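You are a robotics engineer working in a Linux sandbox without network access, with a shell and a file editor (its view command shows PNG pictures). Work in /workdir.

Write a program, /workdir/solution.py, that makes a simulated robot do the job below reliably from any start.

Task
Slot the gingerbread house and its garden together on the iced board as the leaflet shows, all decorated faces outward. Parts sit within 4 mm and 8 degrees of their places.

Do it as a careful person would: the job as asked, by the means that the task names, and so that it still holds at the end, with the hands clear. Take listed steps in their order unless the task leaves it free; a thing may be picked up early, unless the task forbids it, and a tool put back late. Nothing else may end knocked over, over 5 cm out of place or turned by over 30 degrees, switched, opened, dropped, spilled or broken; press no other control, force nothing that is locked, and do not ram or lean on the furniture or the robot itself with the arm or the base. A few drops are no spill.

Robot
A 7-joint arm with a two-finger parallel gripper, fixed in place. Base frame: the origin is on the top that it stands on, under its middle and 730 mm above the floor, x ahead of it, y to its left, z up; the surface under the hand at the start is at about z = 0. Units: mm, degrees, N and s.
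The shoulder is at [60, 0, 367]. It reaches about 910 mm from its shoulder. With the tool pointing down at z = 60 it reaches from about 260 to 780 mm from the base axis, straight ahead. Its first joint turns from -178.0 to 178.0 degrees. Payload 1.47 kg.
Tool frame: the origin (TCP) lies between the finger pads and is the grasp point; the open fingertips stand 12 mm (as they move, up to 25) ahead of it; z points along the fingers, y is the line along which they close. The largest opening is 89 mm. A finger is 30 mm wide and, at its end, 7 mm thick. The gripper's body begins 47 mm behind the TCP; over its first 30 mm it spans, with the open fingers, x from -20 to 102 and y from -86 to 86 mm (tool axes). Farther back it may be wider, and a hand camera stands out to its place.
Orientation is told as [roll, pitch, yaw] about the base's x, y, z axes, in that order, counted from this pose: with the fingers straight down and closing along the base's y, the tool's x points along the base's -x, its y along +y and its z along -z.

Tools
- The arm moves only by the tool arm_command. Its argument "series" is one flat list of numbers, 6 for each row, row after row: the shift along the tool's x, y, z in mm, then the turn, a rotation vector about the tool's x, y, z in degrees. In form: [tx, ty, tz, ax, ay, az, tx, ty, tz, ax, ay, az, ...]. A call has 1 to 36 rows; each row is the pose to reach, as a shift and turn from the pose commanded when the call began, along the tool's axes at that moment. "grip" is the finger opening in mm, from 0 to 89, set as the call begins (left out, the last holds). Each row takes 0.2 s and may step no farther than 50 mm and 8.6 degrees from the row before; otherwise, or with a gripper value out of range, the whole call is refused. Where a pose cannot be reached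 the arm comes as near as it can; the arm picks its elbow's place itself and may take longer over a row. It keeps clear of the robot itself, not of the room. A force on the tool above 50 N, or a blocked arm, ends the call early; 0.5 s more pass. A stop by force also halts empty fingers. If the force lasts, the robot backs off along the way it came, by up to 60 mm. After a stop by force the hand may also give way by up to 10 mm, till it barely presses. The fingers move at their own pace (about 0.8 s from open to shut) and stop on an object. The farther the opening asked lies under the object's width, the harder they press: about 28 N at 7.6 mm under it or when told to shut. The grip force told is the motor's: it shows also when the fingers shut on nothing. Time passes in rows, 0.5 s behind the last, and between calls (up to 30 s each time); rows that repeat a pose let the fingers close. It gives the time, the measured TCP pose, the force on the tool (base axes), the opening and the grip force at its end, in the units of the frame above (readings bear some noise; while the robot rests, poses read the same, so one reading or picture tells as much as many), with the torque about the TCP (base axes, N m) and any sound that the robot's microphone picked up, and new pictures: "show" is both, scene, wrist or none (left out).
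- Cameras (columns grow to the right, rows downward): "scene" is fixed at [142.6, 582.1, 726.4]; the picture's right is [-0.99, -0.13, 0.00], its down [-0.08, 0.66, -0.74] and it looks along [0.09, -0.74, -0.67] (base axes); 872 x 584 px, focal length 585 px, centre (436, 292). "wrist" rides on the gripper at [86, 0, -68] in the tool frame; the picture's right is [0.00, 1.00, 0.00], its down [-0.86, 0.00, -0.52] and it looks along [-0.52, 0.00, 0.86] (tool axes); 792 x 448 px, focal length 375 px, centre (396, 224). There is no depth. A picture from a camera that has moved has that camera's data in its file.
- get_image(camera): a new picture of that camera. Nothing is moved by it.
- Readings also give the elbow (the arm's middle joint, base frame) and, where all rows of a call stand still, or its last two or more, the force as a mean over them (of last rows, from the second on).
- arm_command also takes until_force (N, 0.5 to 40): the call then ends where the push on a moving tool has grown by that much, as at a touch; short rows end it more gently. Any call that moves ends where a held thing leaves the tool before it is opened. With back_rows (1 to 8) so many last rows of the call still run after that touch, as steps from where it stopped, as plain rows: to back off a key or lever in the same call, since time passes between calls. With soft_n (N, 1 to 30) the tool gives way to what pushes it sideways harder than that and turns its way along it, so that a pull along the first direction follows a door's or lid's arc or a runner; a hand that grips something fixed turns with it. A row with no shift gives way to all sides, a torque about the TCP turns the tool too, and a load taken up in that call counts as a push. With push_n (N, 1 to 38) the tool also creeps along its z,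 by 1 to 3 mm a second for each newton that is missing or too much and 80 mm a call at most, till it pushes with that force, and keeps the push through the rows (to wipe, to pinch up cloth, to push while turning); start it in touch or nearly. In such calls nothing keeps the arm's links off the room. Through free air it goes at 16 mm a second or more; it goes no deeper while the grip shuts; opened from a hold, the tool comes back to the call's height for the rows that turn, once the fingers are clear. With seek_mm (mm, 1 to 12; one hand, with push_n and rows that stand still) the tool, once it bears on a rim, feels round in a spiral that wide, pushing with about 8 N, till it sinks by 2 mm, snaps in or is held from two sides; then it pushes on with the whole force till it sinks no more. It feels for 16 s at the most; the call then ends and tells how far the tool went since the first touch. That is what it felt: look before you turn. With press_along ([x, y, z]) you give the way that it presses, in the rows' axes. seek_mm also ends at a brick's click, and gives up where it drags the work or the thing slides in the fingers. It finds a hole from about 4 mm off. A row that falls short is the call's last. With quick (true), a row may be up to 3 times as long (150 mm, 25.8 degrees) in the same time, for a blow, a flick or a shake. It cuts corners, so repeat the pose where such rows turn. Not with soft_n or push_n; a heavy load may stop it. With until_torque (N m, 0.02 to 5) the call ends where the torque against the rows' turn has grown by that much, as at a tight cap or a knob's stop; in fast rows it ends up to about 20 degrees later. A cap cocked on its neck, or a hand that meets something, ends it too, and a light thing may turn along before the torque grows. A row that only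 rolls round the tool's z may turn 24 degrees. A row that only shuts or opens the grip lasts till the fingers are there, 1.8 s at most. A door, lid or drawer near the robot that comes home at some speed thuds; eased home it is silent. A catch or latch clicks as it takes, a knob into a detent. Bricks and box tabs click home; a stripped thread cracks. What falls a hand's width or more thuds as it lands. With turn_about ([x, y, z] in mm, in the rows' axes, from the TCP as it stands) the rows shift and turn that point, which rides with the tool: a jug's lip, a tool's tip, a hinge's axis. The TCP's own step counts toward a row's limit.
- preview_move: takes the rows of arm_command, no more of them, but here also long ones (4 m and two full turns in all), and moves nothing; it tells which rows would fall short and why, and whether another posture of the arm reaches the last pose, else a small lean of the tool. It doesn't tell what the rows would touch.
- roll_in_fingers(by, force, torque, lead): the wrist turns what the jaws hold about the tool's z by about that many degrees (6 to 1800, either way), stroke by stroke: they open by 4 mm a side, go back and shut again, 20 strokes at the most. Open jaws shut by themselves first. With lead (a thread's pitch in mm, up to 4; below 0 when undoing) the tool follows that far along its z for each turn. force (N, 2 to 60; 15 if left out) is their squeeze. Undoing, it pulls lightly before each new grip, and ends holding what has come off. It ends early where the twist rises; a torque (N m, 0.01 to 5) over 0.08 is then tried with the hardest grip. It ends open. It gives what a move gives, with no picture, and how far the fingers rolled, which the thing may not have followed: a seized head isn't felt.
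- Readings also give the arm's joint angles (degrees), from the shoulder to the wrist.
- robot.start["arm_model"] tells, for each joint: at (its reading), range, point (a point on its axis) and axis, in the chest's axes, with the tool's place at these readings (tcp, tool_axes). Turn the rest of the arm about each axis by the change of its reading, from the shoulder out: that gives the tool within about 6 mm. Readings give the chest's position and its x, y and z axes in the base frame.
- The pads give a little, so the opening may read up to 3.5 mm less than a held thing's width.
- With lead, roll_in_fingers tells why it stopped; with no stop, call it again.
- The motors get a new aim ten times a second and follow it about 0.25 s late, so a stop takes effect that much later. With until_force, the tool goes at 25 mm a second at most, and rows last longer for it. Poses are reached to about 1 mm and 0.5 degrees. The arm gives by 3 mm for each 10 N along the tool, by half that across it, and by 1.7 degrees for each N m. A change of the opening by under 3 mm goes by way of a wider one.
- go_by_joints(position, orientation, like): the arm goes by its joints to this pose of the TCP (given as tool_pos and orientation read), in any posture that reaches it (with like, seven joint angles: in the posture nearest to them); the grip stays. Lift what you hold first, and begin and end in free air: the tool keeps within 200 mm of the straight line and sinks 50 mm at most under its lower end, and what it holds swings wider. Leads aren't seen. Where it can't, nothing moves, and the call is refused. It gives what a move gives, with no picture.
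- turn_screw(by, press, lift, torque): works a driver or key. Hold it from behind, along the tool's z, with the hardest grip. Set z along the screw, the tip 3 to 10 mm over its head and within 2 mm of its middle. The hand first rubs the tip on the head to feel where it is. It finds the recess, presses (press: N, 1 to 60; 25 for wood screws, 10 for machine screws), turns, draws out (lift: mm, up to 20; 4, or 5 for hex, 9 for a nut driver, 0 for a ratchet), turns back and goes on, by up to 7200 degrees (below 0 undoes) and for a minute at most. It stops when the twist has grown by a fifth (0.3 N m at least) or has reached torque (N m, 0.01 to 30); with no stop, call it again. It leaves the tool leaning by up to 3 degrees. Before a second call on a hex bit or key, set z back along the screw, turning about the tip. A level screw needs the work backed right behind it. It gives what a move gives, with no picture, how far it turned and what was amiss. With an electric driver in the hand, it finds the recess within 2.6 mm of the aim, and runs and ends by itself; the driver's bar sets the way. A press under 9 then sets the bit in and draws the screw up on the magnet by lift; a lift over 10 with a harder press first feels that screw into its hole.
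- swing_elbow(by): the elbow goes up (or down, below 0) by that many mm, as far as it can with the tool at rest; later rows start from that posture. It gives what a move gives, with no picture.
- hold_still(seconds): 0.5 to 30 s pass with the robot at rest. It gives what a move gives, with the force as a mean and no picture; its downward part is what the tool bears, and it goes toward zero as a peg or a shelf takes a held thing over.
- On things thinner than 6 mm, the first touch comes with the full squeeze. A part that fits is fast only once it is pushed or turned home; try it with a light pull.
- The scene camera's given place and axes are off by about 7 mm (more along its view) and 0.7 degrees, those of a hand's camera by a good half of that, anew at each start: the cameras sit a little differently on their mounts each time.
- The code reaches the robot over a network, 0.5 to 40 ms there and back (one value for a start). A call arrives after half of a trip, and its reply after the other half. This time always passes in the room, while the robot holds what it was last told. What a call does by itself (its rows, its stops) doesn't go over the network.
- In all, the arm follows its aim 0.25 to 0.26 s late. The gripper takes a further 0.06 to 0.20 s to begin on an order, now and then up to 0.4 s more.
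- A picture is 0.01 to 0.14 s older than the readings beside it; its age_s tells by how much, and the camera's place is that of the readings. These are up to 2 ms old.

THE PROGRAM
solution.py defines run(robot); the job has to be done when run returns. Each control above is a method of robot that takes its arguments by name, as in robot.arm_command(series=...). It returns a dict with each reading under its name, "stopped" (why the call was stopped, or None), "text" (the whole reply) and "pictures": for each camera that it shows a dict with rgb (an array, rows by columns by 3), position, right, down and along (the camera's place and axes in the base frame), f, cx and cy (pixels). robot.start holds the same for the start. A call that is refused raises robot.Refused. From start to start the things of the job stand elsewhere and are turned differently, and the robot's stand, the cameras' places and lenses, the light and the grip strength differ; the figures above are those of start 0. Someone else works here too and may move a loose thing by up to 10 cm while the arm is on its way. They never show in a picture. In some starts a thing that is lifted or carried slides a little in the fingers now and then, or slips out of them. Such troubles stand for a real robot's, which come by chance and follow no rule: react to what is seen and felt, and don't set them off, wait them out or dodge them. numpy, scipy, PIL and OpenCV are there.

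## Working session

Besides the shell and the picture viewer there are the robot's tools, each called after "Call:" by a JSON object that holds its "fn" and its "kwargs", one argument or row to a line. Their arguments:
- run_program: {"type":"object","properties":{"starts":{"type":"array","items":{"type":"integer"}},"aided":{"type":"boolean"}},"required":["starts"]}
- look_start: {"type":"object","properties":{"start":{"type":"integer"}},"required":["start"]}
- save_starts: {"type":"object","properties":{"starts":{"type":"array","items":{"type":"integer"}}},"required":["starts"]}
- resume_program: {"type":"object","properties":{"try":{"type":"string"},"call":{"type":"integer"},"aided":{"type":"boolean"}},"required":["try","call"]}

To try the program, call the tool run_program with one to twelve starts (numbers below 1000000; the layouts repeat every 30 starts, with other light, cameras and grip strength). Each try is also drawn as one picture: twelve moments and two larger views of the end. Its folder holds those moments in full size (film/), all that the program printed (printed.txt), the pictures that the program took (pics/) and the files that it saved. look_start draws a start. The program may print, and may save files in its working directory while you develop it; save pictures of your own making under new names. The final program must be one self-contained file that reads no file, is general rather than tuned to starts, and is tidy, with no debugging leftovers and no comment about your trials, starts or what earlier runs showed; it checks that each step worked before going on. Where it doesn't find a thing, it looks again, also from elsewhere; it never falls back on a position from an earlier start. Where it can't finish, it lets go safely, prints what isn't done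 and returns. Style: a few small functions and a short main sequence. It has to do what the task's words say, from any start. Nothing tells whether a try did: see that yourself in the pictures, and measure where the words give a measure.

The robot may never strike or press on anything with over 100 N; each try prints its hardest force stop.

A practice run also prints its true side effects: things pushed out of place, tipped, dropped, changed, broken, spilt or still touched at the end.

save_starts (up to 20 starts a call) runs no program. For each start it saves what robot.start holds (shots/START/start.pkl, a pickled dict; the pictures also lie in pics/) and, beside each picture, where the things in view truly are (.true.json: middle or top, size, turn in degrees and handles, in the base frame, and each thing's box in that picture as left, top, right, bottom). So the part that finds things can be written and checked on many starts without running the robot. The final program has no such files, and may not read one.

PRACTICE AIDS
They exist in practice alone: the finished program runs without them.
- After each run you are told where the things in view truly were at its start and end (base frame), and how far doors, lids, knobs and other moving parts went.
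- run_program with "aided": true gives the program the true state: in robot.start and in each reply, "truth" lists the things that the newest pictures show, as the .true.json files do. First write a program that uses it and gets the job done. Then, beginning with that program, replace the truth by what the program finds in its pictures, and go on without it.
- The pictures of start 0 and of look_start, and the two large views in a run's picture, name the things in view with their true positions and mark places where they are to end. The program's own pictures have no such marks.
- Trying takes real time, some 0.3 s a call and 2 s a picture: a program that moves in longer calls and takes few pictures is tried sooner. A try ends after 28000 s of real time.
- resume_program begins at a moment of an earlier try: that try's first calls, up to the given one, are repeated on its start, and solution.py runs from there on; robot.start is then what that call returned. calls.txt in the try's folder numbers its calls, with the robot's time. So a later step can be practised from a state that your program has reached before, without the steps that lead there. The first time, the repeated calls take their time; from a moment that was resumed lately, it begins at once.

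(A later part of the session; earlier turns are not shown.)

```bash
cd /workdir && wc -l src/*.py && cat mk.sh && cat src/a_model.py src/c_arm.py
```

```text
  164 src/a_model.py
  232 src/b_vision.py
  175 src/c_arm.py
   32 src/collect.py
  101 src/d_plan.py
  291 src/e_task.py
   50 src/x_cap.py
   13 src/x_drag.py
   35 src/x_droop.py
   23 src/x_grip.py
   11 src/x_photo.py
   20 src/x_plate.py
   20 src/x_prec.py
   23 src/x_prev.py
   32 src/x_prev2.py
    1 src/x_resume.py
   15 src/x_soft.py
   77 src/z_dev.py
 1315 total
cat src/a_model.py src/b_vision.py src/c_arm.py src/d_plan.py src/e_task.py src/z_dev.py $@ > solution.py; python3 -c "import solution"
"""Slots the gingerbread house and its garden together on the iced board.

Lengths are in mm and angles in degrees. A pose is a 4 x 4 matrix.
"""
from dataclasses import dataclass, replace

import cv2
import numpy as np
from scipy.optimize import least_squares
from scipy.spatial.transform import Rotation

inv = np.linalg.inv
norm = np.linalg.norm


# ---------------------------------------------------------------- geometry

def pose(x=0.0, y=0.0, z=0.0, roll=0.0, pitch=0.0, yaw=0.0):
    m = np.eye(4)
    m[:3, :3] = Rotation.from_euler("xyz", [roll, pitch, yaw], degrees=True).as_matrix()
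    m[:3, 3] = x, y, z
    return m


def apply(m, points):
    return np.asarray(points, float) @ m[:3, :3].T + m[:3, 3]


def to_twist(m):
    """Shift and rotation vector of a pose."""
    return np.r_[m[:3, 3], Rotation.from_matrix(m[:3, :3]).as_rotvec(degrees=True)]


def from_twist(twist):
    m = np.eye(4)
    m[:3, :3] = Rotation.from_rotvec(twist[3:], degrees=True).as_matrix()
    m[:3, 3] = twist[:3]
    return m


def shifted(m, shift):
    """The pose moved along the base axes."""
    return pose(*shift) @ m


def heading(vector):
    return np.degrees(np.arctan2(vector[1], vector[0]))


# ---------------------------------------------------------------- the kit

GREY, WOOD, BISCUIT, UNKNOWN = range(4)
THICKNESS = 8.0


def mirrored(*half):
    return np.array(list(half) + [(-x, z) for x, z in reversed(half)], float)


def tab(half_width):
    return (half_width - 1.5, 0), (half_width, 1.5), (half_width, 11)


def notches(depth):
    return (39, 0), (40.5, 1.5), (40.5, depth), (49.5, depth), (49.5, 1.5), (51, 0)


# A biscuit's frame: x across it, z up from its lowest point, the decorated face toward -y.
WALL = mirrored(*tab(30), (65, 11), (65, 71), (51, 71), (49.5, 69.5), (49.5, 41), (40.5, 41),
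                (40.5, 69.5), (39, 71))
GABLE = mirrored(*notches(30), (65, 0), (65, 55), (43, 77), (50, 84.5), (50, 88), (38.5, 99.5),
                 (35, 99.5), (28, 92), (6, 114), (4.5, 112.5), (4.5, 102))
RIDGE = mirrored(*notches(12), (75, 0), (75, 60), (6, 60), (4.5, 58.5), (4.5, 52))
ROOF = mirrored((75, 0), (75, 100))
CHIMNEY = mirrored((4.5, 24), (4.5, 12.5), (17, 0), (18, 0), (18, 51), (21, 51), (21, 60))
FORKED = mirrored(*tab(15), (28, 11), (28, 15), (16, 39.5), (22.5, 39.5), (22.5, 41), (12, 64),
                  (17, 64), (17, 66), (11.5, 78), (9, 79), (6, 79), (4.5, 77.5), (4.5, 45.5))
POINTED = mirrored((4.5, 36), (4.5, 1.5), (6, 0), (28, 0), (28, 4), (16, 28.5), (22.5, 28.5),
                   (22.5, 30), (12, 53), (16.5, 53), (16.5, 55), (2, 90))
FENCE = mirrored(*tab(20), (30, 11), (30, 37), (23, 46), (15.3, 37), (7.6, 46), (0.1, 37))
MAN = mirrored(*tab(12), (15, 12), (16.5, 17), (15, 23), (12, 27), (12, 31), (10, 31), (10, 42),
               (20, 44), (25, 47), (25.5, 51), (23, 55), (17, 56.5), (7, 56), (10, 59),
               (11.5, 65), (10, 71), (6, 75), (2, 76))
SNOWMAN = mirrored(*tab(12), (14, 11), (18, 17), (20, 24), (18, 33), (14, 39), (9, 43), (12, 48),
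                   (13, 54), (11, 60), (10, 62), (14.5, 62), (14.5, 66), (9.5, 66), (9.5, 78))


class Solid:
    """An outline in the x-z plane, thickened along y, with points sampled along its edges."""

    def __init__(self, kind, outline, thickness=THICKNESS, place=np.eye(4)):
        self.kind = kind
        faces = [np.insert(outline, 1, side * thickness / 2, axis=1) for side in (-1, 1)]
        self.faces = apply(place, faces)
        starts = np.vstack([*self.faces, self.faces[0]])
        spans = np.vstack([*np.roll(self.faces, -1, axis=1), self.faces[1]]) - starts
        counts = (norm(spans, axis=1) / 2.5).astype(int)
        shares = np.concatenate([(np.arange(n) + 0.5) / n for n in counts if n])
        spans = np.repeat(spans, counts, axis=0)
        self.points = np.repeat(starts, counts, axis=0) + spans * shares[:, None]
        self.tangents = spans / norm(spans, axis=1, keepdims=True)


def slab(half_x, half_y, bottom, top, radius):
    """A flat grey block with rounded corners."""
    turns = np.radians([quarter + a for quarter in (0, 90, 180, 270) for a in (0, 30, 60, 90)])
    centres = np.repeat([(1, 1), (-1, 1), (-1, -1), (1, -1)], 4, axis=0) * [half_x - radius, half_y - radius]
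    outline = centres + radius * np.c_[np.cos(turns), np.sin(turns)]
    return Solid(GREY, outline, top - bottom, pose(z=(top + bottom) / 2, roll=90))


@dataclass(eq=False)
class Stand:
    """The board or a rack. Slots are (x, y, yaw, length) in its frame."""
    name: str
    slabs: list
    top: float
    slots: tuple = ()
    place: np.ndarray = None


@dataclass(eq=False)
class Part:
    name: str
    outline: np.ndarray
    stand: Stand        # what it stands on, None while it is held
    seat: np.ndarray    # its pose on that stand
    goal: np.ndarray    # its pose on the board
    depth: float        # how far the fingertips reach down over it
    travel: float       # how far it slides from the first touch to its place
    two_faced: bool = False

    def __post_init__(self):
        self.solid = Solid(BISCUIT, self.outline)
        self.height = self.outline[:, 1].max()


def make_kit():
    """The stands, and the parts in the leaflet's order."""
    slots = [(side * x, y, yaw, length) for side in (-1, 1) for x, y, yaw, length in
             ((45, 30, 90, 61), (122, 30, 0, 31), (115, -82.4, 0, 41), (42, -82.4, 0, 25))]
    board = Stand("board", [slab(165, 117.5, 0, 3.2, 3), slab(157.6, 110.2, 3, 17.7, 10)], 19, slots)
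    large = Stand("large rack", [slab(87.3, 112.3, 0, 17.9, 6)], 18)
    small = Stand("small rack", [slab(124.2, 89.9, 0, 17.9, 6)], 18)
    roof = pose(80, 0, 64.7, roll=-45, yaw=90)
    parts = [
        Part("left wall", WALL, large, pose(0, -97.5, 7), pose(-45, 30, 8, yaw=-90), 18, 11),
        Part("right wall", WALL, large, pose(0, -58.5, 7), pose(45, 30, 8, yaw=90), 18, 11),
        Part("window gable", GABLE, large, pose(0, 97.5, 6), pose(0, 75, 19, yaw=180), 32, 60),
        Part("door gable", GABLE, large, pose(0, 58.5, 6), pose(0, -15, 19), 32, 60),
        Part("ridge", RIDGE, small, pose(0, 72, 6), pose(0, 30, 107, yaw=90), 20, 24, True),
        Part("right roof", ROOF, large, pose(0, 19.5, 6), pose(y=30) @ roof, 20, 13),
        Part("left roof", ROOF, large, pose(0, -19.5, 6), pose(y=30, yaw=180) @ roof, 20, 13),
        Part("chimney", CHIMNEY, small, pose(85, -72, 6), pose(0, 30, 135), 16, 32, True),
        Part("left forked tree", FORKED, small, pose(85, 24, 7), pose(-122, 30, 8), 25, 11, True),
        Part("right forked tree", FORKED, small, pose(85, -24, 7), pose(122, 30, 8), 25, 11, True),
        Part("left pointed tree", POINTED, small, pose(-85, 24, 6), pose(-122, 30, 19, yaw=90), 20, 68, True),
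        Part("right pointed tree", POINTED, small, pose(0, 24, 6), pose(122, 30, 19, yaw=90), 20, 68, True),
        Part("left fence", FENCE, small, pose(-85, -72, 7), pose(-115, -82.4, 8), 16, 11, True),
        Part("right fence", FENCE, small, pose(0, -72, 7), pose(115, -82.4, 8), 16, 11, True),
        Part("gingerbread man", MAN, small, pose(-85, -24, 6), pose(-42, -82.4, 8), 22, 11),
        Part("snowman", SNOWMAN, small, pose(0, -24, 6), pose(42, -82.4, 8), 22, 11),
    ]
    return [board, large, small], parts


# ---------------------------------------------------------------- the arm

SHOULDER = np.array([60.0, 0.0, 367.0])
FINGERS_DOWN = pose(pitch=180)
WRIST, FINGERTIP = 247.0, 25.0     # behind and ahead of the TCP
RING = 330.0                       # the wrist's radius while the arm swings or the hand turns
CRUISE = 310.0                     # the TCP's height while it does
SLACK = 7.0                        # by how much the open fingers are wider than a part
BRISK = 45.0                       # mm a row


class Trouble(Exception):
    """A step did not work."""


def tool_pose(reply):
    return pose(*reply["tool_pos"], *reply["orientation"]) @ FINGERS_DOWN


def to_polar(tool):
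    """The wrist's azimuth, radius and height, and the tool's lean, roll and yaw against that azimuth."""
    wrist = apply(tool, [0, 0, -WRIST]) - SHOULDER * [1, 1, 0]
    lean, roll, yaw = Rotation.from_matrix((tool @ FINGERS_DOWN)[:3, :3]).as_euler("yxz", degrees=True)
    yaw = (yaw - heading(wrist) + roll / 2) % 360 - roll / 2    # it wraps round where the last joint ends
    return np.array([heading(wrist), norm(wrist[:2]), wrist[2], lean, roll, yaw])


def from_polar(azimuth, radius, height, lean=0.0, roll=0.0, yaw=180.0):
    """At yaw 180 the camera is on the outside, and the last joint in the middle of its range."""
    return (pose(*SHOULDER[:2], yaw=azimuth) @ pose(radius, 0, height, roll=roll, yaw=yaw)
            @ pose(pitch=lean) @ FINGERS_DOWN @ pose(z=WRIST))


def raised(tool, height):
    """The pose lifted till the TCP is at that height, or as far as the arm reaches."""
    _, radius, wrist_height = to_polar(tool)[:3]
    ceiling = SHOULDER[2] + np.sqrt(max(630 ** 2 - (radius - 76) ** 2, 0))
    return shifted(tool, [0, 0, max(0, min(height - tool[2, 3], ceiling - wrist_height))])


def line(start, end, step=BRISK):
    """Poses along the straight way from start (left out) to end."""
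    twist = to_twist(inv(start) @ end)
    count = int(max(1, np.ceil(norm(twist[:3]) / step), np.ceil(norm(twist[3:]) / 8)))
    return [start @ from_twist(twist * (i + 1) / count) for i in range(count)]


def spaced(path, step):
    """The poses after the first, with as many between them as that step needs."""
    return [p for a, b in zip(path, path[1:]) for p in line(a, b, step)]


def arc(start, end):
    """Poses from one polar form (left out) to another."""
    def spread(count):
        return [from_polar(*form) for form in np.linspace(start, end, count)]

    rough = spread(11)
    count = 10 * max(max(norm(t[:3]) / 42, norm(t[3:]) / 7.5)
                     for t in (to_twist(inv(a) @ b) for a, b in zip(rough, rough[1:])))
    return spread(int(count) + 2)[1:]


def stops(start, target, height):
    """The way at that height from above start to above target, in polar form; a long one goes by the ring."""
    first, last = to_polar(raised(start, height)), to_polar(raised(target, height))
    forms = [first, last]
    if abs(last[0] - first[0]) > 30 or abs(last[5] - first[5]) > 40:
        for azimuth, yaw in (first[::5], last[::5]):
            form = to_polar(raised(from_polar(azimuth, RING, first[2], first[3]), height))
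            forms.insert(-1, np.r_[form[:5], np.clip(yaw, 30, 330)])
    if abs(last[4]) > 45 > abs(first[4]):    # rolling before leaning is easier on a hanging roof
        forms.insert(-1, np.r_[last[:3], first[3], last[4:]])
    return forms


class Arm:
    """Keeps the pose that the arm is at, and the one it was told: each move misses by a little, and anew."""

    def __init__(self, robot):
        self.robot = robot
        self.note(robot.start)
        self.aim = self.at

    def note(self, reply):
        self.reply, self.at = reply, tool_pose(reply)
        return reply

    def arrived(self, target):
        error = to_twist(inv(target) @ self.at)
        there = not self.reply["stopped"] and norm(error) < 8
        self.aim = target @ from_twist(0.2 * error) if there else self.at
        return there

    def follow(self, path, step=BRISK, **options):
        """Runs along the poses; tells whether it got to the last one without a stop."""
        path = spaced([self.aim, *path], step)
        for first in range(0, len(path), 36):
            rows = [to_twist(inv(self.aim) @ p) for p in path[first:first + 36]]
            self.note(self.robot.arm_command(series=np.ravel(rows).tolist(), **options))
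            if not self.arrived(path[first:first + 36][-1]):
                return False
        return True

    def rise(self, height, step=BRISK):
        return self.follow([shifted(self.aim, [0, 0, height])], step)

    def swing_to(self, form):
        """By the joints to a polar form, with the elbow on top."""
        target, last_joint = from_polar(*form), np.clip(180 - form[5] - form[4] / 2, -170, 170)
        angles = Rotation.from_matrix((target @ FINGERS_DOWN)[:3, :3]).as_euler("xyz", degrees=True)
        try:
            self.note(self.robot.go_by_joints(position=target[:3, 3].tolist(), orientation=angles.tolist(),
                                              like=[form[0], 0, 0, 120, 0, 60, last_joint]))
        except self.robot.Refused:
            return self.follow(arc(to_polar(self.aim), np.array(form)))
        return self.arrived(target)

    def travel(self, target, height=CRUISE, step=BRISK):
        """Up to that height, around the base and down to the target."""
        first, *forms, last = stops(self.aim, target, height)
        if norm(from_polar(*first) - self.aim) > 5:
            self.follow([from_polar(*first)], step)
        for form in forms:
            self.swing_to(form)
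        if step < BRISK:
            self.follow(arc(to_polar(self.aim), last), step)
        else:
            self.swing_to(last)
        return norm(target - self.aim) < 1 or self.follow([target], step)

    def reaches(self, path, height=CRUISE):
        """Asks the robot whether it could travel to the first of the poses and run along the others."""
        forms = stops(self.aim, path[0], height)
        legs = [*(arc(a, b) for a, b in zip(forms, forms[1:])), path]
        stride = int(np.ceil(sum(map(len, legs)) / (36 - len(legs))))
        rows = [to_twist(inv(self.aim) @ p) for leg in legs for p in leg[::-stride][::-1]]
        try:
            return "would fall short" not in self.robot.preview_move(series=np.ravel(rows).tolist())["text"]
        except self.robot.Refused:
            return False

    def grip(self, opening):
        return self.note(self.robot.arm_command(series=[0.0] * 6, grip=opening))

    def squeeze(self, readings=2):
        """The grip force, as the mean of so many readings."""
        more = [self.robot.arm_command(series=[0.0] * 6) for _ in range(readings - 1)]
        return np.mean([reply["grip_force"] for reply in (self.reply, *more)])

    def pinch(self, width, force):
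        """Closes on a biscuit with about that force; tells whether one is held.

        The fingers land anywhere within a millimetre of the opening asked, and asking for more than a
        millimetre under the width brings a squeeze that breaks it. So it takes several gentle goes.
        """
        free = width + 1.5
        for attempt in range(90):
            reply = self.grip(max(width - 0.75, free - 0.8))
            free = min(free, reply["grip_width"])
            enough = force * (1 - attempt / 300)
            log("    pinch", reply["grip_width"], reply["grip_force"])
            if free < width - 1.1 and reply["grip_force"] < 1:
                return False
            if reply["grip_force"] > enough and self.squeeze() > enough:
                return True
            self.grip(width + 4 + 0.37 * attempt % 2)
        return False

    def look(self):
        self.note(self.robot.arm_command(series=[0.0] * 6, show="wrist"))
        fingers = [(finger(side, self.reply["grip_width"]), self.at, -np.inf) for side in (-1, 1)]
        return View(self.reply["pictures"]["wrist"], fingers)
```

```bash
cd /workdir && cat src/d_plan.py
```

```text
# ---------------------------------------------------------------- planning a transfer

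# The shut hand as boxes in the tool frame: x from, x to, half its y, z from, z to.
HAND = np.array([(-15, 15, 7, -18, 25), (-11, 11, 14, -18, 15), (-10, 10, 25, -47, -18), (-10, 10, 38, -47, -27),
                 (-10, 10, 53, -60, -33), (-20, 20, 48, -77, -47), (-37, 37, 48, -160, -77),
                 (-62, 105, 13, -120, -82), (65, 105, 38, -100, -47), (-48, 48, 41, -290, -160)], float)
PLINTH = slab(145, 178, 60, 110, 10).points + [-7, 68, 0]
HALF_TURN = pose(yaw=180)


@dataclass
class Plan:
    grasp: np.ndarray           # the tool's pose in the part's frame
    seat: np.ndarray            # where the part goes
    way_out: list               # the part's poses against its old seat
    way_in: list                # and against its new one, from hovering to seated
    cost: float = 0.0
    force: float = 2.9
    height: float = CRUISE
    step: float = BRISK
    opening: float = THICKNESS + SLACK
    hooked: bool = False


def upright_plans(part, seats, travel):
    """Ways to take a part by its top and to lower it into one of the seats."""
    ways = [pose(z=16)], [pose(z=travel + 50), pose(z=travel + 3), pose(z=-1)]
    for seat in seats:
        for side in (0, 180):
            for lean in range(-50, 51, 5):
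                tip = pose(z=part.height - part.depth, pitch=lean)
                camera_low = max(0, lean * (1 if side else -1) - 10)
                yield Plan(tip @ pose(z=FINGERTIP, yaw=side) @ FINGERS_DOWN, seat, *ways,
                           cost=0.1 * abs(lean) + 0.3 * camera_low)


def roof_plans(part, end):
    """Ways to lay a roof on the house, held by the overhang at one end (1 or -1 along its x).

    A pinch so far off the middle cannot hold it upright. So it is pivoted on its far corner till it hangs,
    and brought in flatter than the gables till its far hole rests on its tab.
    """
    flip = pose(yaw=90 - 90 * end)
    grasp = flip @ pose(66, 0, 48, pitch=33) @ pose(z=FINGERTIP) @ FINGERS_DOWN
    way_out = [flip @ pose(slide - 75, 0, lift, pitch=-tilt) @ pose(75) @ flip for tilt, slide, lift in
               ((2, 0.1, 0), (5.5, 0.8, 0), (10, 15, 0), (18, 45, 0), (26, 70, 0), (34, 92, 0), (42, 112, 0),
                (50, 130, 0), (54, 130, 16), (62, 225, 110))]
    hole = pose(-49 * end, 4, 69)
    way_in = [hole @ pose(0, -gap, up, roll=-flatter, yaw=-raised_end * end) @ inv(hole)
              for flatter, raised_end, gap, up in
              ((16, 8, 75, 20), (14, 8, 17, 1.5), (11, 8, 9, 1), (7, 8, 4, 0.3), (0, 7.5, 2.5, 0), (0, 0, -0.7, 0))]
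    yield Plan(grasp, part.goal, way_out, way_in, force=4.2, height=365, step=13, hooked=True)


def nudge_plans(stand, x, y, distance):
    """Ways to slide a stand back by that distance at a slot, by the corner of one fingertip in it.

    The hand is rolled so that the other finger stays above the stand, which turns about a point off its other end.
    """
    pivot = -180 * np.sign(x)
    motion = pose(pivot, yaw=np.degrees(distance / (x - pivot))) @ pose(-pivot)
    for side in (0, 180):
        for lean in (-35, -25, 25, 35):
            corner = pose(x + 7 * np.sign(lean), y - 0.7, stand.top - 8, roll=-10) @ pose(pitch=lean)
            yield Plan(corner @ pose(-15 * np.sign(lean), -28.5, 21, yaw=side) @ FINGERS_DOWN, motion,
                       [], [pose(z=60), pose()], cost=0.1 * abs(lean), opening=50)


def crowding(part, place):
    """By how much a part at that place is too near the arm's plinth for the hand."""
    x, y, z = apply(place, [0, 0, part.height - part.depth])
    return 230 - 0.8 * min(z, 62) - x if -135 < y < 272 else 0.0


def clearance(tool, opening, points):
    """The gap between the hand and the nearest of the points."""
    x, y, z = apply(inv(tool), points).T[:, :, None]
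    gaps = np.array([np.maximum(HAND[:, 0] - x, x - HAND[:, 1]), abs(y) - HAND[:, 2] - opening / 2,
                     np.maximum(HAND[:, 3] - z, z - HAND[:, 4])])
    return (norm(np.maximum(gaps, 0), axis=0) + np.minimum(gaps.max(axis=0), 0)).min()


def ease(tool):
    """How far a pose lies inside the arm's reach, roughly in mm."""
    _, radius, height, _, roll, yaw = to_polar(tool)
    return min((radius - 195) / 2, (710 - np.hypot(radius, min(height - SHOULDER[2], 0) or
                                                   height + 110 - SHOULDER[2])) / 2, 170 - abs(yaw + roll / 2 - 180))


def ranked(plans, source, stand, others):
    """The plans in which the hand meets none of the other parts, those with the most room at both ends first."""
    points = np.vstack([apply(p.stand.place @ p.seat, p.solid.points[::2]) for p in others])
    scored = []
    for plan in plans:
        tools = source @ plan.grasp, stand.place @ plan.seat @ plan.grasp
        gap, plinth_gap = (min(clearance(tool, plan.opening, cloud) for tool in tools) for cloud in (points, PLINTH))
        if gap > 0:
            scored.append((min(15, 3 * gap, 3 * plinth_gap, *map(ease, tools)) - plan.cost, plan))
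    return [plan for _, plan in sorted(scored, key=lambda entry: -entry[0])]
```

```bash
cd /workdir && cat src/e_task.py src/z_dev.py
```

```text
# ---------------------------------------------------------------- the job

def spiral(count):
    """Offsets along and across a slot at which to try a part that has caught so many times."""
    return 0.55 * np.sqrt(count % 25) * np.array([1.2 * np.cos(2.4 * count), 0.85 * np.sin(2.4 * count)])


def overview(stand, yaw=180):
    """A pose from which the wrist camera takes in a whole stand."""
    offset = stand.place[:2, 3] - SHOULDER[:2]
    lean = np.clip((norm(offset) - 400) / 12, 0, 25) if yaw == 180 else 10
    radius = norm(offset) + (38 - 9 * lean) * (yaw == 180)
    return from_polar(heading(offset), np.clip(radius, 225, 640), 540, lean, 0, yaw)


class Builder:
    def __init__(self, robot):
        self.arm = Arm(robot)
        self.stands, self.parts = make_kit()
        self.board = self.stands[0]
        self.eyes = Eyes(self.stands, self.parts)
        self.held, self.hold = None, None    # the part in the fingers and its pose in the tool frame
        self.way_back = None                 # the stand and the plan by which to put it back

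    def survey(self):
        """Finds the board and the racks, and calibrates the wrist camera on them."""
        arm, views = self.arm, []
        arm.travel(from_polar(to_polar(arm.at)[0], RING, 647), 400)
        for azimuth in np.array([-66, -22, 22, 66]) * (1 if arm.at[1, 3] < 0 else -1):
            arm.swing_to([azimuth, 248, 647, 33, 0, 180])
            views.append(arm.look())
        for stand in self.stands:
            self.eyes.search(views, stand)
        arm.grip(THICKNESS + SLACK)
        for stand in sorted(self.stands, key=lambda s: norm(s.place[:2, 3] - arm.at[:2, 3])):
            for yaw in (90, 180, 270) if stand is self.board else (180,):
                arm.travel(overview(stand, yaw))
                views.append(arm.look())
        self.eyes.fit(views, self.stands, (14, 7, 3, 2.5), calibrate=True)
        log("survey", to_twist(self.eyes.mount), [self.eyes.agreement(views[4:], s) for s in self.stands])

    def look(self):
        """A picture in which a held part does not count as scenery."""
        view = self.arm.look()
        if self.held:
            view.hidden.append((self.held.solid, self.arm.at @ self.hold, -np.inf))
        return view

    def sight(self, stand):
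        """Corrects a stand's place from one picture, and gives that picture if it was there."""
        view, before = self.look(), stand.place
        self.eyes.fit([view], [stand], (6, 3, 2.5))
        share = self.eyes.agreement([view], stand)
        log("  sight", stand.name, share, to_twist(inv(before) @ stand.place)[[0, 1, 5]])
        if self.held:
            log("  held", self.held, self.arm.at @ self.hold, self.eyes.fit_held(view, self.held, self.arm.at, self.hold))
        if share < 0.55:
            stand.place = before
            return None
        return view

    def find_again(self, stand):
        views = []
        for yaw in (180, 90, 270):
            self.arm.travel(overview(stand, yaw))
            views.append(self.look())
            before = stand.place
            self.eyes.search(views, stand)
            self.eyes.fit(views, [stand], (3, 2.5))
            log("  find again", stand.name, self.eyes.agreement(views, stand), to_twist(inv(before) @ stand.place)[[0, 1, 5]])
            if self.eyes.agreement(views, stand) > 0.65:
                return
            stand.place = before
        raise Trouble(f"the {stand.name} is not to be found")

    def choose(self, part, source, stand, plans):
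        """The best of the plans that the arm can follow from source; None if there is none."""
        others = [p for p in self.parts if p is not part]
        for index, plan in enumerate(ranked(plans, source, stand, others)[:40]):
            way_out = [source @ p @ plan.grasp for p in (pose(z=100), pose(), *plan.way_out)]
            way_in = [stand.place @ plan.seat @ p @ plan.grasp for p in plan.way_in]
            if self.arm.reaches(way_in, plan.height) and self.arm.reaches(way_out):
                log(part.name, "plan", index, "lean", to_polar(plan.grasp)[3:5])
                return plan
        return None

    def stage(self, stand):
        """Waits between that stand and the board, in a posture from which both are easy to reach."""
        azimuth = np.mean([heading(s.place[:2, 3] - SHOULDER[:2]) for s in (stand, self.board)])
        self.arm.travel(from_polar(azimuth, RING, CRUISE + WRIST))

    def approach(self, stand, seat, plan):
        """Hovers over something on a stand, and gives its pose as seen from there."""
        self.arm.travel(stand.place @ seat @ pose(z=100) @ plan.grasp)
        self.arm.grip(plan.opening)
        view = self.sight(stand)
        if not view:
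            self.find_again(stand)
            raise Trouble(f"the {stand.name} has been moved")
        return view

    def pick(self, part, plan):
        arm, stand = self.arm, part.stand
        view = self.approach(stand, part.seat, plan)
        source = stand.place @ part.seat
        log("  there", part, source, self.eyes.agreement([view], stand, [(part.solid, source, stand.top)], 2.5))
        target = source @ plan.grasp
        arm.follow([shifted(target, [0, 0, 70])])
        if not arm.follow([target], 5, until_force=3.5):
            raise Trouble(f"the fingers met something above the {part.name}")
        if norm(arm.at - target) > 1.8:
            arm.follow([target])
        if not arm.pinch(THICKNESS, plan.force):
            raise Trouble(f"the fingers get no hold of the {part.name}")
        log("  grasp", to_twist(inv(target) @ arm.at), arm.reply["grip_force"])
        in_plane = to_twist(inv(arm.at) @ target) * [1, 0, 1, 0, 1, 0]
        self.held, self.hold = part, from_twist(in_plane) @ inv(plan.grasp)
        self.way_back = stand, replace(plan, seat=part.seat, hooked=False,
                                       way_in=[pose(z=50) @ plan.way_out[-1], *plan.way_out[::-1], pose()])
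        part.stand = None
        self.sight(stand)
        arm.follow([source @ p @ inv(self.hold) for p in plan.way_out], 5)
        self.sight(stand)

    def feel_in(self, tools, across):
        """Slides the held part home along these poses of the tool, or comes back to the first.

        The pinch is too light to force a chamfer, so where the part catches, it backs off and tries again
        a little to one side, along the two axes given.
        """
        arm, tools = self.arm, tools[:1] + spaced(tools, 0.7)
        first = deepest = caught = 0
        centre = offset = np.zeros(3)
        while caught < 25:
            offset = centre + across @ spiral(caught)
            path = [shifted(tool, offset) for tool in tools]
            arm.follow([path[first]], 5, until_force=3)
            arm.follow(path[first + 1:], until_force=2)
            reached = np.argmin([norm(tool[:3, 3] - arm.at[:3, 3]) for tool in path])
            log("  feel", offset @ across, reached, len(path))
            if reached >= len(path) - 5:
                return True
            if reached > deepest + 5:
                deepest, centre, caught = reached, offset, 0
            first, caught = max(reached - 5, 0), caught + 1
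            arm.follow([path[first]])
        arm.follow(path[first::-1])
        return False

    def hook(self, tools):
        """Gets a roof's far hole over its tab, or comes back. A roof on top of the tab prises at the fingers."""
        arm = self.arm
        arm.follow(tools[:1], 5, until_force=3)
        free = arm.squeeze(3)
        caught = arm.follow(tools[1:], 1.2, until_force=3) and arm.squeeze(3) < free + 1.1
        self.look(); log("  hook", self.held, arm.at @ self.hold, caught, free, arm.reply["grip_force"])
        if not caught:
            arm.follow(tools[1::-1], 3)
        return caught

    def try_seat(self, stand, plan, along):
        """One go at seating the held part, begun with a look from above."""
        arm = self.arm

        def tools():
            return [stand.place @ plan.seat @ pose(along) @ p @ inv(self.hold) for p in plan.way_in]

        if norm(arm.at - tools()[0]) < 120:
            arm.follow(tools()[:1], 10)
        else:
            arm.travel(tools()[0], plan.height, plan.step)
        view = self.sight(stand)
        if arm.squeeze() < 1:
            part, self.held = self.held, None
            part.stand = self.way_back[0]
            raise Trouble(f"the {part.name} slipped out of the fingers")
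        if not view:
            self.find_again(stand)
            return False
        axes = (stand.place @ plan.seat)[:3]
        if not plan.hooked:
            return self.feel_in(tools()[1:], axes[:, :2])
        # Aimed a little high, the far corner meets the ridge, which guides it down to its place.
        self.hold = drooped(self.hold, self.eyes.droop(view, arm.at, self.hold) + 3)
        log("  droop", self.held, arm.at @ self.hold, to_twist(self.hold @ plan.grasp)[4])
        if not self.hook(tools()[1:4]):
            return False
        return self.feel_in(tools()[-2:], axes[:, [2, 0]]) or arm.follow(tools()[3:0:-1], 3) and False

    def insert(self, stand, plan):
        arm, part = self.arm, self.held
        if not any(self.try_seat(stand, plan, along) for along in ((0, 1.6, -1.6) * 3 if plan.hooked else (0,) * 4)):
            raise Trouble(f"the {part.name} does not go in")
        self.sight(stand)
        arm.grip(THICKNESS + SLACK - 2)
        part.stand, part.seat, self.held = stand, plan.seat, None
        if plan.hooked:
            arm.follow([arm.aim @ pose(z=-60)], 5, until_force=4)
        arm.rise(40, 10)
        arm.rise(60)
        view = self.sight(stand)
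        if view:
            log("  placed", part, stand.place @ plan.seat, self.eyes.agreement([view], stand, [(part.solid, stand.place @ plan.seat, stand.top)], 2.5))

    def plan_for(self, part, source):
        if part.outline is ROOF:
            plans = roof_plans(part, 1 if (inv(part.stand.place) @ source)[0, 0] > 0 else -1)
        else:
            plans = upright_plans(part, [part.goal] + [part.goal @ HALF_TURN] * part.two_faced, part.travel)
        return self.choose(part, source, self.board, plans)

    def restand(self, roof):
        """Puts a roof into the slot of its rack, and the way round, from which the arm can lay it on."""
        rack = roof.stand
        for seat in (pose(0, y, 6, yaw=yaw) for y in (19.5, roof.seat[1, 3]) for yaw in (180, 0)):
            detour = (self.plan_for(roof, rack.place @ seat)
                      and self.choose(roof, rack.place @ roof.seat, rack, upright_plans(roof, [seat], 12)))
            if detour:
                self.pick(roof, detour)
                self.insert(rack, detour)
                self.stage(rack)
                return self.plan_for(roof, rack.place @ seat)
        return None

    def fit_in(self, part):
        self.stage(part.stand)
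        plan = self.plan_for(part, part.stand.place @ part.seat) or part.outline is ROOF and self.restand(part)
        if not plan:
            raise Trouble(f"the arm does not reach the {part.name} and its place")
        self.pick(part, plan)
        self.insert(self.board, plan)

    def make_room(self, stand, slot, seats):
        """Slides a stand back, by its slots at (x, y) and (-x, y), till the hand has room at these parts' seats."""
        arm = self.arm
        for _ in range(5):
            lack, x = max((crowding(part, stand.place @ seat), seat[0, 3]) for part, seat in seats)
            log("room", stand.name, lack, x)
            if lack <= 0:
                return
            self.stage(stand)
            distance = (lack + 6) * (slot[0] + 180) / (abs(x) + 180)
            plan = self.choose(stand, stand.place, stand, nudge_plans(stand, np.copysign(slot[0], x), slot[1], distance))
            if not plan:
                break
            self.approach(stand, pose(), plan)
            above = [stand.place @ pose(0, 0.18 * z, z) @ plan.grasp for z in (13, 0)]
            if self.feel_in(above, stand.place[:3, :2]):
                grasp = inv(stand.place) @ arm.aim
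                arm.follow([stand.place @ plan.seat @ grasp], 2, until_force=35)
                log("  pushed", arm.reply["contact_force"], arm.reply["grip_width"], arm.reply["grip_force"])
                before = stand.place
                stand.place = stand.place @ plan.seat
                arm.follow([stand.place @ pose(0, -2, 0) @ grasp, stand.place @ pose(0, 1, 15) @ grasp], 2)
            arm.rise(80)
            self.find_again(stand)
        raise Trouble(f"the {stand.name} is too near the arm")

    def persist(self, step, *arguments):
        """Does a step; where it goes wrong, frees the hand and does it again."""
        for tries_left in (2, 1, 0):
            try:
                return step(*arguments)
            except Trouble as trouble:
                print(trouble)
                if self.held:
                    self.insert(*self.way_back)
                else:
                    self.arm.grip(max(THICKNESS + SLACK, self.arm.reply["grip_width"]))
                    self.arm.rise(80, 10)
                if not tries_left:
                    raise


def run(robot):
    builder = Builder(robot)
    house, trees, front = builder.parts[:8], builder.parts[8:12], builder.parts[12:]
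    try:
        builder.survey()
        for part in house:
            builder.persist(builder.fit_in, part)
        builder.persist(builder.make_room, builder.board, (122, 30), [(part, part.goal) for part in front])
        for part in trees:
            builder.persist(builder.fit_in, part)
        builder.persist(builder.make_room, front[0].stand, (55, 72), [(part, part.seat) for part in front])
        for part in front:
            builder.persist(builder.fit_in, part)
    except Trouble as trouble:
        print("Not finished:", trouble)


import pickle
_LOG=[]; _LOOKS=[]; _B=[]; _STATES=[]; _TRUTH=[None]
RESUME=None
def _fmt(a):
    if isinstance(a,(float,np.floating)): return '%.2f'%a
    if isinstance(a,(list,tuple,np.ndarray)): return '['+' '.join(_fmt(b) for b in a)+']'
    return str(a)
def _versus(part,at):
    c=apply(at,[0,0,part.height/2]); T=[t for t in _TRUTH[0] or [] if t['name']!='iced board' and abs(max(t['size'])-max(part.height,np.ptp(part.outline[:,0])))<12]
    if not T: return '-'
    t=min(T,key=lambda t:norm(t['centre']-c))
    if norm(t['centre']-c)>60: return '-'
    return 'true'+_fmt(np.round((t['centre']-c)@at[:3,:3],1)).replace('0 ',' ').replace('0]',']')+' yaw %.0f tilt %s'%((t['yaw']-heading(at[:,0])+90)%180-90,t['tilt'])
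def log(*a):
    a=list(a); b=_B[0]
    if len(a)>2 and isinstance(a[1],Part):
        if a[0]=='  held': a[3]=_fmt(to_twist(pose(z=-15)@a[3][0]@inv(b.hold)@pose(z=15)))+' %.2f F %.1f'%(a[3][1],b.arm.reply['grip_force'])
        a[1:3]=[_versus(a[1],a[2])]
    if a[0]=='    pinch':
        if 'pinch' in _LOG[-1]: _LOG[-1]+=' %.1f/%.1f'%tuple(a[1:]); return
        a=['  pinch %.1f/%.1f'%tuple(a[1:])]
    _LOG.append('%6.1f c%d #%d '%(b.arm.reply['clock'],b.arm.robot.calls,len(_LOOKS))+' '.join(map(_fmt,a)))
class _Robot:
    def __init__(self,robot): self.r=robot; self.start=robot.start; self.Refused=robot.Refused; self.calls=RESUME['calls'] if RESUME else 0
    def __getattr__(self,name):
        def f(**k):
            self.calls+=1
            try: r=getattr(self.r,name)(**k)
            except self.Refused as e:
                self.calls-=1; log('  REFUSED',name,str(e)[:150]); raise
            t=r.get('text','')
            if name=='preview_move':
                if 'short' in t: log('  PREVIEW',len(k['series'])//6,t[t.find('(row'):][:75])
                return r
            if r.get('pictures') and r.get('truth'): _TRUTH[0]=r['truth']
            if 'heard' in t: log('  HEARD',t[t.index('heard'):][:60].replace('\n',' '))
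            if 'reach' in t or 'short' in t: log('  SHORT',name,r['joint angles'],t[max(t.find('reach'),t.find('short'))-60:][:160].replace('\n',' '))
            elif r.get('stopped') and 'changed by' not in r['stopped']: log('  STOP',r['stopped'][:80],r['contact_force'])
            return r
        return f
_init=Builder.__init__
def _i(self,robot): _init(self,robot); _B.append(self)
Builder.__init__=_i
def _state(b):
    return dict(places=[s.place for s in b.stands],parts=[(b.stands.index(p.stand) if p.stand else None,p.seat) for p in b.parts],load=b.hold if b.held else None,mount=b.eyes.mount,wood=b.eyes.wood,calls=b.arm.robot.calls)
_look=Arm.look
def _l(self,*a,**k):
    v=_look(self,*a,**k); b=_B[0]
    _LOOKS.append(dict(_state(b),at=self.at,grip=self.reply['grip_width'],q=self.reply['joint angles'],pic={c:{k:x for k,x in p.items() if k!='rgb'} for c,p in self.reply['pictures'].items()},truth=self.reply.get('truth')))
    return v
Arm.look=_l
_survey=Builder.survey
def _s(b):
    if not RESUME: return _survey(b)
    for s,p in zip(b.stands,RESUME['places']): s.place=np.array(p)
    for p,(k,seat) in zip(b.parts,RESUME['parts']): p.stand=b.stands[k]; p.seat=np.array(seat)
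    b.eyes.mount=np.array(RESUME['mount']); b.eyes.wood=RESUME['wood']; log('resumed')
Builder.survey=_s
_fit_in=Builder.fit_in
STOP_AT=99
def _f(b,part):
    k=b.parts.index(part)
    if RESUME and k<RESUME['next']: return
    _STATES.append(dict(_state(b),next=k))
    if k>=STOP_AT: raise SystemExit
    return _fit_in(b,part)
Builder.fit_in=_f
_run=run
def run(robot):
    import time; t0=time.process_time()
    try: _run(_Robot(robot))
    except SystemExit: pass
    finally:
        open('log.txt','w').write('\n'.join(_LOG)+'\n'); pickle.dump(_LOOKS,open('looks.pkl','wb')); pickle.dump(_STATES,open('states.pkl','wb'))
        print('cpu %.0f'%(time.process_time()-t0),'clock',_B[0].arm.reply['clock'],'last:',_LOG[-1][:150] if _LOG else '')
```

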